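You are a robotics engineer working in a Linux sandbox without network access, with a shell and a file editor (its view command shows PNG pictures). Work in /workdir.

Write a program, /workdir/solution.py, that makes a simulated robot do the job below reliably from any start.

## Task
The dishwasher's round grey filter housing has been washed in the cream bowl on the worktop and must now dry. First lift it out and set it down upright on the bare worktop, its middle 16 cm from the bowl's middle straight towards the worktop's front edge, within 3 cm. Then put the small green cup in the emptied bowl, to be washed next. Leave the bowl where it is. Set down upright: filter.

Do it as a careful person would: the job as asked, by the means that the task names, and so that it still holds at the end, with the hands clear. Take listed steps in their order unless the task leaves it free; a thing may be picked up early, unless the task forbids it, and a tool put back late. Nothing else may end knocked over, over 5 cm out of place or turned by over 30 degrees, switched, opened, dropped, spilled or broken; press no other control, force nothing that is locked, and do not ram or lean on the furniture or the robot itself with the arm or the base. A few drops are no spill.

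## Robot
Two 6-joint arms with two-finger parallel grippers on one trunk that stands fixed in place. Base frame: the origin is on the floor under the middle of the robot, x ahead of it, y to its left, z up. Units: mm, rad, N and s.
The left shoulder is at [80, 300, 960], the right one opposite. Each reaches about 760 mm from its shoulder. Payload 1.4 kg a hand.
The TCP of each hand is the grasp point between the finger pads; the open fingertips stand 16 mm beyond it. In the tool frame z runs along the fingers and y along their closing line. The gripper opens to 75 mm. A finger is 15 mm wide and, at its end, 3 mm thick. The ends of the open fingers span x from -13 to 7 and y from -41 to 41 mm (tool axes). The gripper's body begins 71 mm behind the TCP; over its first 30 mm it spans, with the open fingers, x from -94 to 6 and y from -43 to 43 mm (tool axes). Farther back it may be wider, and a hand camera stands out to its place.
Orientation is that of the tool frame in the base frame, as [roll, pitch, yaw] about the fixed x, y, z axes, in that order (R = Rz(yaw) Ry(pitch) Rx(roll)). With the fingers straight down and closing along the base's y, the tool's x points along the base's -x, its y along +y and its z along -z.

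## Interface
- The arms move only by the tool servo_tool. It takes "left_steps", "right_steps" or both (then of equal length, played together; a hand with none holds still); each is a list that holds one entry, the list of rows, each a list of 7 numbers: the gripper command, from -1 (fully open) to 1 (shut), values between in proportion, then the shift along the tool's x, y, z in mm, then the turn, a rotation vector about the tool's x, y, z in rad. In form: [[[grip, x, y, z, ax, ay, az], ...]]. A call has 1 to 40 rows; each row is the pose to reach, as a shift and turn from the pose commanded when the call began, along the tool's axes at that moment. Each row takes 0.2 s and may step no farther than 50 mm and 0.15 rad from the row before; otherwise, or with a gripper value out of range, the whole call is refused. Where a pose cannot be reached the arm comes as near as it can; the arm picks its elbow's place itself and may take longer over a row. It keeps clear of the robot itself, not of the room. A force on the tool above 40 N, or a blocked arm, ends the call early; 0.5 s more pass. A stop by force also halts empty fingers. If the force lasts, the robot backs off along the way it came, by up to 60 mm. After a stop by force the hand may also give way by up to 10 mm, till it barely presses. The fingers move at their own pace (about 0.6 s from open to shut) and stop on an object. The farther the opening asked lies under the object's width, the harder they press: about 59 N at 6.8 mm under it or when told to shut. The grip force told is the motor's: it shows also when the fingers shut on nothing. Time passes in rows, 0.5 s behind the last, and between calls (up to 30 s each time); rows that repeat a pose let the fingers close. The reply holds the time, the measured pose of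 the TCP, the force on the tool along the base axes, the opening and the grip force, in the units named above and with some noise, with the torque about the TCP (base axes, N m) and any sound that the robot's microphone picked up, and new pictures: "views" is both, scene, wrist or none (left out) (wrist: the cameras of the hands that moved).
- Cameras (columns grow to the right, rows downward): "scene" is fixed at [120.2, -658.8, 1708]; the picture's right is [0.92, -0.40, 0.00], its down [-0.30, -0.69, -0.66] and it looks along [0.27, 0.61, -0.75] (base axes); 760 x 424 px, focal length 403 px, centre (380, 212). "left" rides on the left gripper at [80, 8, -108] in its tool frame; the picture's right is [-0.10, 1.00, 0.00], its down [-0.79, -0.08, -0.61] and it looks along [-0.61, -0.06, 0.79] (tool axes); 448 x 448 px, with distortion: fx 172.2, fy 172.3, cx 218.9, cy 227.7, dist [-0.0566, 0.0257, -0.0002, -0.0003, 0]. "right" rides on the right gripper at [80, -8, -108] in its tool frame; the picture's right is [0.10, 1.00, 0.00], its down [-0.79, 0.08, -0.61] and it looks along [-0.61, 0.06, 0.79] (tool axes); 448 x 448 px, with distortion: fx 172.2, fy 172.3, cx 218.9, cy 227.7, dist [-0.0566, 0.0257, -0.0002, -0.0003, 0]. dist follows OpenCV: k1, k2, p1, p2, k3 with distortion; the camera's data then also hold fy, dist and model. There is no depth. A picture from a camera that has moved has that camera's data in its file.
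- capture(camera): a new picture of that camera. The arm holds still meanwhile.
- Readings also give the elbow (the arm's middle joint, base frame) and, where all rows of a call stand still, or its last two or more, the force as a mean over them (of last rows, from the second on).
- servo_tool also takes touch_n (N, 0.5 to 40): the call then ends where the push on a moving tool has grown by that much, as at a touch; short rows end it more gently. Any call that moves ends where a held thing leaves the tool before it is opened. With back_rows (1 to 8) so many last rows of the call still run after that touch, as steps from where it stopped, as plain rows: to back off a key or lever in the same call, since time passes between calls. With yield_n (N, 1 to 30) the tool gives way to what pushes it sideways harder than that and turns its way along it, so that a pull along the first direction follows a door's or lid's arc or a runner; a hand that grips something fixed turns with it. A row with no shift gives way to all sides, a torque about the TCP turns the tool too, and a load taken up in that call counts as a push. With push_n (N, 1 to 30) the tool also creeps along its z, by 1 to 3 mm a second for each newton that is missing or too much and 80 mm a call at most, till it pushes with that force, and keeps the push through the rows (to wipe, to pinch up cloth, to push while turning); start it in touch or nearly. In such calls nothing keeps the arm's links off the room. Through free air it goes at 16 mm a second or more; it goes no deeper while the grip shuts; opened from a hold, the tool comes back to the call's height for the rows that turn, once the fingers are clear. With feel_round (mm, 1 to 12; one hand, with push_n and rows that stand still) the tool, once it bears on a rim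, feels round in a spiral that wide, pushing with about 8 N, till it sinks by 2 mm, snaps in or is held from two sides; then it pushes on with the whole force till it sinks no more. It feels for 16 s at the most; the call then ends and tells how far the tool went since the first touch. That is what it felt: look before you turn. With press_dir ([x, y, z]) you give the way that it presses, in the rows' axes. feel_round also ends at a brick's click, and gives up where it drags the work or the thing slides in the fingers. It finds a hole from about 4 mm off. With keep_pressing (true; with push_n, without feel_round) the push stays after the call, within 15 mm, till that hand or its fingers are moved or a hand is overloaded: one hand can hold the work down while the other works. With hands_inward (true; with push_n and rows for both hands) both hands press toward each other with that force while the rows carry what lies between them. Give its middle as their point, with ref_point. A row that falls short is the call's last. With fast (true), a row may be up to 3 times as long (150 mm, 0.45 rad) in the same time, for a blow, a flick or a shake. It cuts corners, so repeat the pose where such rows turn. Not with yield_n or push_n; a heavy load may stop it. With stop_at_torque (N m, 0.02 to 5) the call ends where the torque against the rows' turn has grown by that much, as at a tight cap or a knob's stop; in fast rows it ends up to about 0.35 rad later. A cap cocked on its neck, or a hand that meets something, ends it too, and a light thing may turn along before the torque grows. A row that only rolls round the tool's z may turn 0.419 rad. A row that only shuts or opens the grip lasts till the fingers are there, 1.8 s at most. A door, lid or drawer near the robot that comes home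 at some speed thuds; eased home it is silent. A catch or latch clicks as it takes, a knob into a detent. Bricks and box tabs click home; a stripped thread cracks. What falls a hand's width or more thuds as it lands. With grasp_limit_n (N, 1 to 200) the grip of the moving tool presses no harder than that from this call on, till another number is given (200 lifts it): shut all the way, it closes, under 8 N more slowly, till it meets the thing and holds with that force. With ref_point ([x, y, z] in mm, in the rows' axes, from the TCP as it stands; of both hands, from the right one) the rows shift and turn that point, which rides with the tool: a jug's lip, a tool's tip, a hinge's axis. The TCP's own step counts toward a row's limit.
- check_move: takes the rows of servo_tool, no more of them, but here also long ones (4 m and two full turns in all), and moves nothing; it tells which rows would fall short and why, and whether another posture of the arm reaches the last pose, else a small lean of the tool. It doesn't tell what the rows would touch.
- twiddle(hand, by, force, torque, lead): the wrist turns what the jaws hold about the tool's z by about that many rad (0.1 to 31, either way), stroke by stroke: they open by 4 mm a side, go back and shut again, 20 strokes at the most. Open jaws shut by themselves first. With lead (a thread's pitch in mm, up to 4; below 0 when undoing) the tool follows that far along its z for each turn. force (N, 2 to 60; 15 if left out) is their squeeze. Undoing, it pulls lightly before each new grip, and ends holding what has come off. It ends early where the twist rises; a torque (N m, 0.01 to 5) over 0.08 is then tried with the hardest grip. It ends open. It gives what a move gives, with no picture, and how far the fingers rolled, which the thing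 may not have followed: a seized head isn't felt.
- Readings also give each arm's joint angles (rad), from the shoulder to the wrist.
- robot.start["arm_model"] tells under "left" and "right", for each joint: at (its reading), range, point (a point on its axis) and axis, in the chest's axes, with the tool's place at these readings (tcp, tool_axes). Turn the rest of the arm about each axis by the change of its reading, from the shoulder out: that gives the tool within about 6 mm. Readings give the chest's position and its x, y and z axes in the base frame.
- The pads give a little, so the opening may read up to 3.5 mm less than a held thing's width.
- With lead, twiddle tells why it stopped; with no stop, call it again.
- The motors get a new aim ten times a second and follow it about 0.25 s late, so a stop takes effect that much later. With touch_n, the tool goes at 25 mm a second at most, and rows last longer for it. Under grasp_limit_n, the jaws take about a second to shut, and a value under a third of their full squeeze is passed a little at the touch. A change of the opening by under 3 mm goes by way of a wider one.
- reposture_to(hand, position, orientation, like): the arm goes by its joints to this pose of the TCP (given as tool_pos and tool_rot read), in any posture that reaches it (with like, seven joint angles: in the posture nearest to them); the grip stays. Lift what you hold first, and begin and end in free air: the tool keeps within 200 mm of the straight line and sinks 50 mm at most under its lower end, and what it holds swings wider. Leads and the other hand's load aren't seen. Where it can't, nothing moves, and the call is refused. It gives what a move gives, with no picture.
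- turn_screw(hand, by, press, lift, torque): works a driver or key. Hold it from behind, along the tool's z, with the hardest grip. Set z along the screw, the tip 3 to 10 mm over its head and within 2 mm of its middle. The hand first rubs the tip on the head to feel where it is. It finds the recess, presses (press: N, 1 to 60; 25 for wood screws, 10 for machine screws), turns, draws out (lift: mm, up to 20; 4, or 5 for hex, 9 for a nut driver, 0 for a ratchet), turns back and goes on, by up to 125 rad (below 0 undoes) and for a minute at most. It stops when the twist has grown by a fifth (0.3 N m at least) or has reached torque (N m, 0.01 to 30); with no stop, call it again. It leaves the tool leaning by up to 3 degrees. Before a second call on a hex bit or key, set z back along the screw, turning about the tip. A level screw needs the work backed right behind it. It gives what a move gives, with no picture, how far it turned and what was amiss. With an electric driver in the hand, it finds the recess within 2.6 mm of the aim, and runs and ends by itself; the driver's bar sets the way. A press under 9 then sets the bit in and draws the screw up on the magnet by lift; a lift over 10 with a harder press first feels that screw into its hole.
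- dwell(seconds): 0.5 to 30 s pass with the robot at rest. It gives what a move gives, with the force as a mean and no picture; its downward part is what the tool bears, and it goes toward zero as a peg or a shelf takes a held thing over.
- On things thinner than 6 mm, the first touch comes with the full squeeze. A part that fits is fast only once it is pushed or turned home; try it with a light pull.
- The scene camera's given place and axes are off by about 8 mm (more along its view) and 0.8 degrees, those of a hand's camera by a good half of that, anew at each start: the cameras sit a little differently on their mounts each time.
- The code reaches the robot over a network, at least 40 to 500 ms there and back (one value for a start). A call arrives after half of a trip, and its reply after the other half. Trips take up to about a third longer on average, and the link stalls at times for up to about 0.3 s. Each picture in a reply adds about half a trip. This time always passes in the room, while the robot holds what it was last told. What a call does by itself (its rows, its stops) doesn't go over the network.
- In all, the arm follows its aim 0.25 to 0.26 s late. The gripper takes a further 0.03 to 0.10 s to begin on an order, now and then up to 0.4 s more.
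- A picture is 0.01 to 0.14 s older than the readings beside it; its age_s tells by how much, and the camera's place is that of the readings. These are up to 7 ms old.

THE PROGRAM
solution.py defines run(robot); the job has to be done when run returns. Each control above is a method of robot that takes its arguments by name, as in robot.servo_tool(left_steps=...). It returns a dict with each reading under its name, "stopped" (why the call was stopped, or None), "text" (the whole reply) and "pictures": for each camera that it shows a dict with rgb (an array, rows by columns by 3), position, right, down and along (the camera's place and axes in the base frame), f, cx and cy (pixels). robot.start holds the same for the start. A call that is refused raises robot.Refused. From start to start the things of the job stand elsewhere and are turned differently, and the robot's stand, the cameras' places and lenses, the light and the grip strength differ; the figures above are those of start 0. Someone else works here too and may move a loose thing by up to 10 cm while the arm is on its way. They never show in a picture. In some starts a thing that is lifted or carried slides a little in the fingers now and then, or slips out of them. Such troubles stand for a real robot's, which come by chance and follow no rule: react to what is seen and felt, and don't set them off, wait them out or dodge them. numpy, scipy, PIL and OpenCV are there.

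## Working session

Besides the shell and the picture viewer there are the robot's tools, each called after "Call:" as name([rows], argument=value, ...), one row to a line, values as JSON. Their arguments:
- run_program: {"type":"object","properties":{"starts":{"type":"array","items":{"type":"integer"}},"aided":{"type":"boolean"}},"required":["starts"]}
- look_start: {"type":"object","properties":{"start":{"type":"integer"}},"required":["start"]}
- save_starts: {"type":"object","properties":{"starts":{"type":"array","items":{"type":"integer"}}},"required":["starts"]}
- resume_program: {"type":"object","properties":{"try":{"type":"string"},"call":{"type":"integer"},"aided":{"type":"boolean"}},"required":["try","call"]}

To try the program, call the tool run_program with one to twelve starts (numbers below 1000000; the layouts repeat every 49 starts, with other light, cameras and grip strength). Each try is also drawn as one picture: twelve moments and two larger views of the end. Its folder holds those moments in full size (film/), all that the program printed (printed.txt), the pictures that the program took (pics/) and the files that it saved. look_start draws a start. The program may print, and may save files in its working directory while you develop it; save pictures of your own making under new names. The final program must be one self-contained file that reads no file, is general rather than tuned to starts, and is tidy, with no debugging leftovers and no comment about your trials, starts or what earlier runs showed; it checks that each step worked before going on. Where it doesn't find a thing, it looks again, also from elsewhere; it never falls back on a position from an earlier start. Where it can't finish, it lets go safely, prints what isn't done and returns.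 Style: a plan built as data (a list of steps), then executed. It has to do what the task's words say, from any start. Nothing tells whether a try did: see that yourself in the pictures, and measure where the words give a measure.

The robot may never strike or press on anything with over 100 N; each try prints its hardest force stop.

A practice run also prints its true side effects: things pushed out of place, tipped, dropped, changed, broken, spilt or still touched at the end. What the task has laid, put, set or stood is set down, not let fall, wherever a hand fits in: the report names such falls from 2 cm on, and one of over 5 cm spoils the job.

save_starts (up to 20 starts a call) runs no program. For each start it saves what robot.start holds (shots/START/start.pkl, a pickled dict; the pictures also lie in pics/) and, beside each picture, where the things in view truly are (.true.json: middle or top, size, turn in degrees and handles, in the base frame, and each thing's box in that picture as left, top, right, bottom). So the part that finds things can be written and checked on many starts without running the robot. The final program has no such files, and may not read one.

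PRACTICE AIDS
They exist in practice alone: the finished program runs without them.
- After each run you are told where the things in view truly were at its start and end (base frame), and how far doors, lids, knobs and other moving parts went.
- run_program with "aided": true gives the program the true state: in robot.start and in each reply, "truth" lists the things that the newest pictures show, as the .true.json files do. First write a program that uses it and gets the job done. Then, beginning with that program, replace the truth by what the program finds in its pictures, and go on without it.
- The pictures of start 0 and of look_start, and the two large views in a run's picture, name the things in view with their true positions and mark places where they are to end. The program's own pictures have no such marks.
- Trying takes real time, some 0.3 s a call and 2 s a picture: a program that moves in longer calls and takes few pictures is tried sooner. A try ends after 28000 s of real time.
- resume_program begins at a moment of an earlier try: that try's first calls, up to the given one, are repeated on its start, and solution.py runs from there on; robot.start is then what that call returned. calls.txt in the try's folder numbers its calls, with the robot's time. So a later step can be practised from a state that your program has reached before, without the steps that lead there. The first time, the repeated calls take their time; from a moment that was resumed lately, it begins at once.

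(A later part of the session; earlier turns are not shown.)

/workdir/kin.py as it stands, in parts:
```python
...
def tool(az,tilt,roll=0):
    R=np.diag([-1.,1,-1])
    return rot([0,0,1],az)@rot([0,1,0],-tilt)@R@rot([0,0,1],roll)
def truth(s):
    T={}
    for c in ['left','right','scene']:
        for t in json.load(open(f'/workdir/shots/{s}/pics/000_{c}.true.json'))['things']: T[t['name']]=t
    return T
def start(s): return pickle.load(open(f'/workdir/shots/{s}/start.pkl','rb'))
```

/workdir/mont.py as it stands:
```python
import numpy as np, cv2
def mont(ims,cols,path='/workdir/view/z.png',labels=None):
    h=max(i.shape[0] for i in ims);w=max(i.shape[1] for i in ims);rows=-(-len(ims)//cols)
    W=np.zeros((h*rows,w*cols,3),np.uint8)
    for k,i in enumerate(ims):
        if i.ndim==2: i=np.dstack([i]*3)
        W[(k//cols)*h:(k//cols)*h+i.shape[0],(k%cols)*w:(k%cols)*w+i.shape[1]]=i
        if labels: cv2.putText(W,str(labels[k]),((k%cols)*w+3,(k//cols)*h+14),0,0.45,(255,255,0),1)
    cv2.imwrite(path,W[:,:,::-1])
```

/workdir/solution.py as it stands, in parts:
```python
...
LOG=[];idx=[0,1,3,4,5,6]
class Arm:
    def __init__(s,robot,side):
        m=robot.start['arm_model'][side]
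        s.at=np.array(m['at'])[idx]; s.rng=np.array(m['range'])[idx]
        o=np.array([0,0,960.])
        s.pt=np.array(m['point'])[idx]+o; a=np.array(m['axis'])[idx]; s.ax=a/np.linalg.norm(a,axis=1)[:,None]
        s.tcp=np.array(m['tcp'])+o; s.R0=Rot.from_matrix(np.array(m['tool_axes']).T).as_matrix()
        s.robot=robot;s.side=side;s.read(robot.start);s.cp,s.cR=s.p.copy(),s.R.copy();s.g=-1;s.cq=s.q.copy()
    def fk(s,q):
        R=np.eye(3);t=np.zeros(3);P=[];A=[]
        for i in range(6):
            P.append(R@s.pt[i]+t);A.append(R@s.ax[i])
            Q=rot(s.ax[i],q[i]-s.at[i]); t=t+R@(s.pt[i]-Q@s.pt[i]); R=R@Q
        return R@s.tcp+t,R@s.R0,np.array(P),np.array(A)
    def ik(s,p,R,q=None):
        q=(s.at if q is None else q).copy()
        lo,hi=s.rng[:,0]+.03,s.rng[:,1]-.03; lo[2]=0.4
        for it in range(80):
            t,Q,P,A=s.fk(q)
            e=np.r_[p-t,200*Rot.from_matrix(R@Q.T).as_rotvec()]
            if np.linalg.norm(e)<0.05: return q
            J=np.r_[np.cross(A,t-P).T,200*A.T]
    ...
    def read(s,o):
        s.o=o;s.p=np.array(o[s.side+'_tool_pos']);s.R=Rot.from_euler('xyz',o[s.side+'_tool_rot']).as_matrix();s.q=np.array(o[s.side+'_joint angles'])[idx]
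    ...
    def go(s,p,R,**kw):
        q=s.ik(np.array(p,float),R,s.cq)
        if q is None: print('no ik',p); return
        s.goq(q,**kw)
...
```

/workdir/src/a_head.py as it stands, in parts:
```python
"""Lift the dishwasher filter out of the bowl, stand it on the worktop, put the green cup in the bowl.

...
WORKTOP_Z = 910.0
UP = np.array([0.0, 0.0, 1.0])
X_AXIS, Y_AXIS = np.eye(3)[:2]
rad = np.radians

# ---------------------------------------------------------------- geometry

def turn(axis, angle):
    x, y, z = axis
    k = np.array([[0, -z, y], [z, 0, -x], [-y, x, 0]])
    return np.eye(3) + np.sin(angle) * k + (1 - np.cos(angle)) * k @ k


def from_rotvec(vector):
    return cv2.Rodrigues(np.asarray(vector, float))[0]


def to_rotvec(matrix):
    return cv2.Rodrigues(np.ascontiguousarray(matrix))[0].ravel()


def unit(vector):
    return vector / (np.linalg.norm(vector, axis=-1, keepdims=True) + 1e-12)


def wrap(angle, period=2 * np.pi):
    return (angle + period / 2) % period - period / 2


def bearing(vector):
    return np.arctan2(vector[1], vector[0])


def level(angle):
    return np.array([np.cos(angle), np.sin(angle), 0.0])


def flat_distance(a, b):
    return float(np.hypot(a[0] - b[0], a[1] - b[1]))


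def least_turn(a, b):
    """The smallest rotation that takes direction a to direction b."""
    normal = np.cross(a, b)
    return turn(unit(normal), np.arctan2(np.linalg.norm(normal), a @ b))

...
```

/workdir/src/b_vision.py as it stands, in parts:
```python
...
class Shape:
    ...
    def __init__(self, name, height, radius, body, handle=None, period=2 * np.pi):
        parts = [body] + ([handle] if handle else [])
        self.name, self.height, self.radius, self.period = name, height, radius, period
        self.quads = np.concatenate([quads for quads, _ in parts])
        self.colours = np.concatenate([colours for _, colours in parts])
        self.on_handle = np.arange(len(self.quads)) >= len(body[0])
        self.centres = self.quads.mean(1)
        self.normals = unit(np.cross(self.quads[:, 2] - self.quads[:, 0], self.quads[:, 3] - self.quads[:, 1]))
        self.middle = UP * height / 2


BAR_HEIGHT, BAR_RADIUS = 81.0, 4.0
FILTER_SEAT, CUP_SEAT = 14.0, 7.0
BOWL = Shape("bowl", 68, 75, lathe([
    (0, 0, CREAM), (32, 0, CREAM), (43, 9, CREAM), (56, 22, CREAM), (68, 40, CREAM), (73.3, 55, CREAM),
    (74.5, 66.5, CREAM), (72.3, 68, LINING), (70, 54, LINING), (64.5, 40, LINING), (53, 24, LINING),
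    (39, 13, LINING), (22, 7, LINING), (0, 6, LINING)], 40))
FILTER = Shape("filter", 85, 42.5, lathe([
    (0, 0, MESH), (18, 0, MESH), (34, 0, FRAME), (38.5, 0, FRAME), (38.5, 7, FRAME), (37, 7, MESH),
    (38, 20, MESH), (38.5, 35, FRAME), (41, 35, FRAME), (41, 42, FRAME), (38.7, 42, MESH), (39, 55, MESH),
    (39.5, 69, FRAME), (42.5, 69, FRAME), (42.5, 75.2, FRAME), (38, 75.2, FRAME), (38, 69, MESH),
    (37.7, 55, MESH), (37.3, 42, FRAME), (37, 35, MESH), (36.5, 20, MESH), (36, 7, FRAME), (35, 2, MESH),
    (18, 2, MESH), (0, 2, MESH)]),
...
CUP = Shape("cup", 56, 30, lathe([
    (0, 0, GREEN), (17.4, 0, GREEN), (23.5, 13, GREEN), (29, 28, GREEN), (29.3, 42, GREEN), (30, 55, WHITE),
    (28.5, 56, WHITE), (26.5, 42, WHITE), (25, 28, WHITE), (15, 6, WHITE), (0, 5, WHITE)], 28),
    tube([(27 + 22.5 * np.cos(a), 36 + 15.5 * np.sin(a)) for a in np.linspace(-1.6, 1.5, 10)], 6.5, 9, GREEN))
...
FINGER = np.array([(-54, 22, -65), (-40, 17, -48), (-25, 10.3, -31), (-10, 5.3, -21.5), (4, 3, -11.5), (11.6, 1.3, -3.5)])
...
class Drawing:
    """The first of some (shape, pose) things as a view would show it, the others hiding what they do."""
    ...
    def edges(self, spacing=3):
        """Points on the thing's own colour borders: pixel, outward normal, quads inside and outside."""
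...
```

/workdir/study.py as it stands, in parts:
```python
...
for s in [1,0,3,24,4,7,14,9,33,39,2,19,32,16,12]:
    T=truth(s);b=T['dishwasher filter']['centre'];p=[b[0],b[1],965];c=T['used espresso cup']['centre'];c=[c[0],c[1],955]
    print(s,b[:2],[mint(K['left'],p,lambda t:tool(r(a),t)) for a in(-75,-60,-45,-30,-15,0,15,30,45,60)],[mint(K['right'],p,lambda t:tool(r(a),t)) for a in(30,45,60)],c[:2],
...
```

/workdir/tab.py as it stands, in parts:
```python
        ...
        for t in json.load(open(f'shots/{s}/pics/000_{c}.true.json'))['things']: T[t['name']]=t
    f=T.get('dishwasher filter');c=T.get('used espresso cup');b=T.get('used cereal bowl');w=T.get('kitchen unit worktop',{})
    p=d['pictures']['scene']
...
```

```bash
cd /workdir && python - <<'E'
import re
s=open('src/a_head.py').read()
i=s.index('# ---------------------------------------------------------------- geometry')
s=s[:i]+'''# ---------------------------------------------------------------- geometry

def turn(axis, angle):
    k = np.cross(np.eye(3), np.asarray(axis)[..., None, :])
    angle = np.asarray(angle)[..., None, None]
    return np.eye(3) + np.sin(angle) * k + (1 - np.cos(angle)) * k @ k


def turned(rotation, vector):
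    return (rotation @ vector[..., None])[..., 0]


def undone(rotation):
    return np.swapaxes(rotation, -1, -2)


def from_rotvec(vector):
    return Rotation.from_rotvec(vector).as_matrix()


def to_rotvec(matrix):
    return Rotation.from_matrix(matrix).as_rotvec()


def length(vector):
    return np.linalg.norm(vector, axis=-1)


def unit(vector):
    return vector / (length(vector)[..., None] + 1e-12)


def wrap(angle, period=2 * np.pi):
    return (angle + period / 2) % period - period / 2


def angle_about(axis, a, b):
    """The turn about an axis that takes direction a to direction b."""
    return np.arctan2(np.cross(a, b) @ axis, (a * b).sum(-1) - (a @ axis) * (b @ axis))


def flat_distance(a, b):
    return length((a - b)[..., :2])


def least_turn(a, b):
    """The smallest rotation that takes direction a to direction b."""
    normal = np.cross(a, b)
    return turn(unit(normal), np.arctan2(length(normal), a @ b))


def combinations(*ranges):
    """One flat array for each range, together running through all their combinations."""
    return [grid.ravel() for grid in np.meshgrid(*ranges, indexing="ij")]


@dataclass(frozen=True)
class Pose:
    """A place and a turn, or arrays of them."""
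    p: np.ndarray
    R: np.ndarray

    def __matmul__(self, other):
        return Pose(self.p + turned(self.R, other.p), self.R @ other.R)

    def __getitem__(self, index):
        return Pose(self.p[index], self.R[index])

    def inverse(self):
        return Pose(-turned(undone(self.R), self.p), undone(self.R))

    def apply(self, points):
        return points @ undone(self.R) + (self.p if points.ndim == 1 else self.p[..., None, :])

    def shifted(self, shift):
        return Pose(self.p + shift, self.R)

    def backed(self, distance):
        return self.shifted(-distance * self.R[..., 2])

    def spun(self, angle):
        return Pose(self.p, self.R @ turn(UP, angle))

    @property
    def yaw(self):
        return np.arctan2(self.R[..., 1, 0], self.R[..., 0, 0])

    @property
    def lean(self):
        return np.arccos(np.clip(self.R[..., 2, 2], -1, 1))


def standing(x, y, z=WORKTOP_Z, yaw=0.0):
    return Pose(np.array([x, y, z], float), turn(UP, yaw))


def pointing(azimuth, tilt):
    """The tool with level fingers' line, tilted from straight down towards an azimuth."""
    return turn(UP, azimuth) @ turn(Y_AXIS, np.pi - tilt)
'''
open('src/a_head.py','w').write(s)
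E
cat > src/c_arm.py <<'E'


# ---------------------------------------------------------------- arms

JOINTS = [0, 1, 3, 4, 5, 6]
SHOULDER = np.eye(6)[1]


class Linkage:
    """An arm's kinematics: a swing, three parallel hinges, and a wrist whose two axes meet."""

    def __init__(self, model, chest):
        self.at, self.limits = np.array(model["at"])[JOINTS], np.array(model["range"])[JOINTS]
        self.points = chest.apply(np.array(model["point"])[JOINTS])
        self.axes = unit(np.array(model["axis"])[JOINTS] @ chest.R.T)
        self.tool = chest @ Pose(np.array(model["tcp"]), from_rotvec(to_rotvec(np.array(model["tool_axes"]).T)))
        self.wrist = self.points[4] + self.axes[4] * ((self.points[5] - self.points[4]) @ self.axes[4])

    def pose(self, angles):
        pose = self.tool
        for point, axis, change in zip(self.points[::-1], self.axes[::-1], (angles - self.at).T[::-1]):
            rotation = turn(axis, change)
            pose = Pose(point - rotation @ point, rotation) @ pose
        return pose

    def solve(self, pose):
        """The joint angles for a pose, and the reach (mm) and joint travel (rad) that are left to spare."""
        base, shoulder, elbow, hinge = self.points[:4]
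        vertical, across, _, _, sideways, last = self.axes
        motion = pose @ self.tool.inverse()
        swing = angle_about(vertical, self.wrist - base, motion.apply(self.wrist) - base)
        unswung = turn(vertical, -swing)
        motion = Pose(base - unswung @ base, unswung) @ motion
        side = np.sign(np.cross(across, last) @ sideways)
        pitch = angle_about(across, sideways, side * np.cross(across, motion.R @ last))
        rest = turn(across, -pitch) @ motion.R
        yaw = angle_about(sideways, last, rest @ last)
        roll = angle_about(last, sideways, turn(sideways, -yaw) @ rest @ sideways)
        span = motion.apply(self.wrist) + turn(across, pitch) @ (hinge - self.wrist) - shoulder
        upper, fore = elbow - shoulder, hinge - elbow
        cosine = (length(span) ** 2 - upper @ upper - fore @ fore) / (2 * length(upper) * length(fore))
        bend = np.arccos(np.clip(cosine, -1, 1)) - angle_about(across, upper, fore)
        lift = angle_about(across, upper + turn(across, bend) @ fore, span)
        angles = self.at + np.stack([swing, lift, bend, pitch - lift - bend, yaw, roll], -1)
        travel = np.minimum(angles - self.limits[:, 0], self.limits[:, 1] - angles).min(-1)
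        return angles, length(upper) + length(fore) - length(span), travel
E
cat > dev.py <<'E'
import pickle, json, glob, time, os
for f in sorted(glob.glob('/workdir/src/*.py')): exec(compile(open(f).read(),f,'exec'))
from mont import mont
from kin import truth, start
np.set_printoptions(precision=1,suppress=True,linewidth=200)
deg=np.degrees
def overlay(view,things,size=260,pad=12,zoomto=0):
    d=Drawing(view,[things[zoomto]],margin=pad); c=(d.low+d.high)//2; h=int(max(d.high-d.low))//2+1
    k=size/(2*h)
    M=np.array([[k,0,-(c[0]-h)*k],[0,k,-(c[1]-h)*k]])
    im=cv2.warpAffine((255*(view.rgb/255)**0.75).astype(np.uint8),M,(size,size),flags=cv2.INTER_CUBIC)
    for i,t in enumerate(things):
        d=Drawing(view,[t]+things[:i]+things[i+1:],scale=3)
        at=d.edges(1)[0]
        for x,y in np.round((at-(c-h))*k).astype(int):
            if 0<=x<size and 0<=y<size: im[y,x]=[(255,0,0),(255,255,0),(255,0,255)][{'bowl':0,'filter':1}.get(t[0].name,2)]
    return im
def true_poses(T):
    out={}
    for n,sh in (('used cereal bowl',BOWL),('dishwasher filter',FILTER),('used espresso cup',CUP)):
        if n in T:
            t=T[n]; out[sh.name]=standing(*t['centre'][:2],t['centre'][2]-sh.height/2,rad(t['yaw']))
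    return out
E
cat > t2.py <<'E'
from dev import *
rng=np.random.default_rng(0)
for s in (0,4,29):
  S=start(s);chest=Pose(np.array(S['chest position']),np.array(S['chest axes']).T)
  for side in('left','right'):
    L=Linkage(S['arm_model'][side],chest)
    q=np.array([0,0.6,1.3,0.3,1.57,0])+rng.uniform(-1,1,(1000,6))*[1,.6,.9,.9,1,2]
    P=L.pose(q);t=time.time();a,r,j=L.solve(P);print(time.time()-t,np.percentile(np.abs(a-q).max(1)*1000,[50,90,99,100]),np.percentile(length(L.pose(a).p-P.p),[50,100]))
    a,r,j=L.solve(P[3]);print(a-q[3],r,j)
print(pointing(0,0),pointing(0,rad(30)))
from kin import tool; print(tool(0,rad(30)))
E
python t2.py
```

```text
0.006684541702270508 [0.1 0.2 0.3 0.8] [0. 0.]
[-0.  0. -0. -0. -0.  0.] 2.8582937076372446 0.41605927794207953
0.007085561752319336 [0.4 1.  2.6 4.3] [0.1 0.2]
[-0.  0. -0.  0. -0. -0.] 109.69783599413944 0.3804364762049266
0.006181240081787109 [0.3 0.7 2.  3.2] [0.1 0.1]
[-0.  0. -0.  0. -0.  0.] 39.84243438745682 0.7742702071446059
0.006477832794189453 [0.2 0.6 1.7 2.7] [0.1 0.1]
[ 0.  0.  0. -0.  0. -0.] 74.13732330392418 0.33620388482257724
0.006464958190917969 [0.2 0.5 1.3 2.9] [0.1 0.1]
[ 0. -0.  0. -0.  0.  0.] 138.43626879538272 0.8635902637480966
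0.006534576416015625 [0.1 0.2 0.4 0.6] [0.  0.1]
[-0. -0.  0. -0. -0. -0.] 50.076859447262734 0.7681693312333433
[[-1.  0.  0.]
 [ 0.  1.  0.]
 [-0.  0. -1.]] [[-0.9  0.   0.5]
 [ 0.   1.   0. ]
 [-0.5  0.  -0.9]]
[[-0.9  0.   0.5]
 [ 0.   1.   0. ]
 [-0.5  0.  -0.9]]
```

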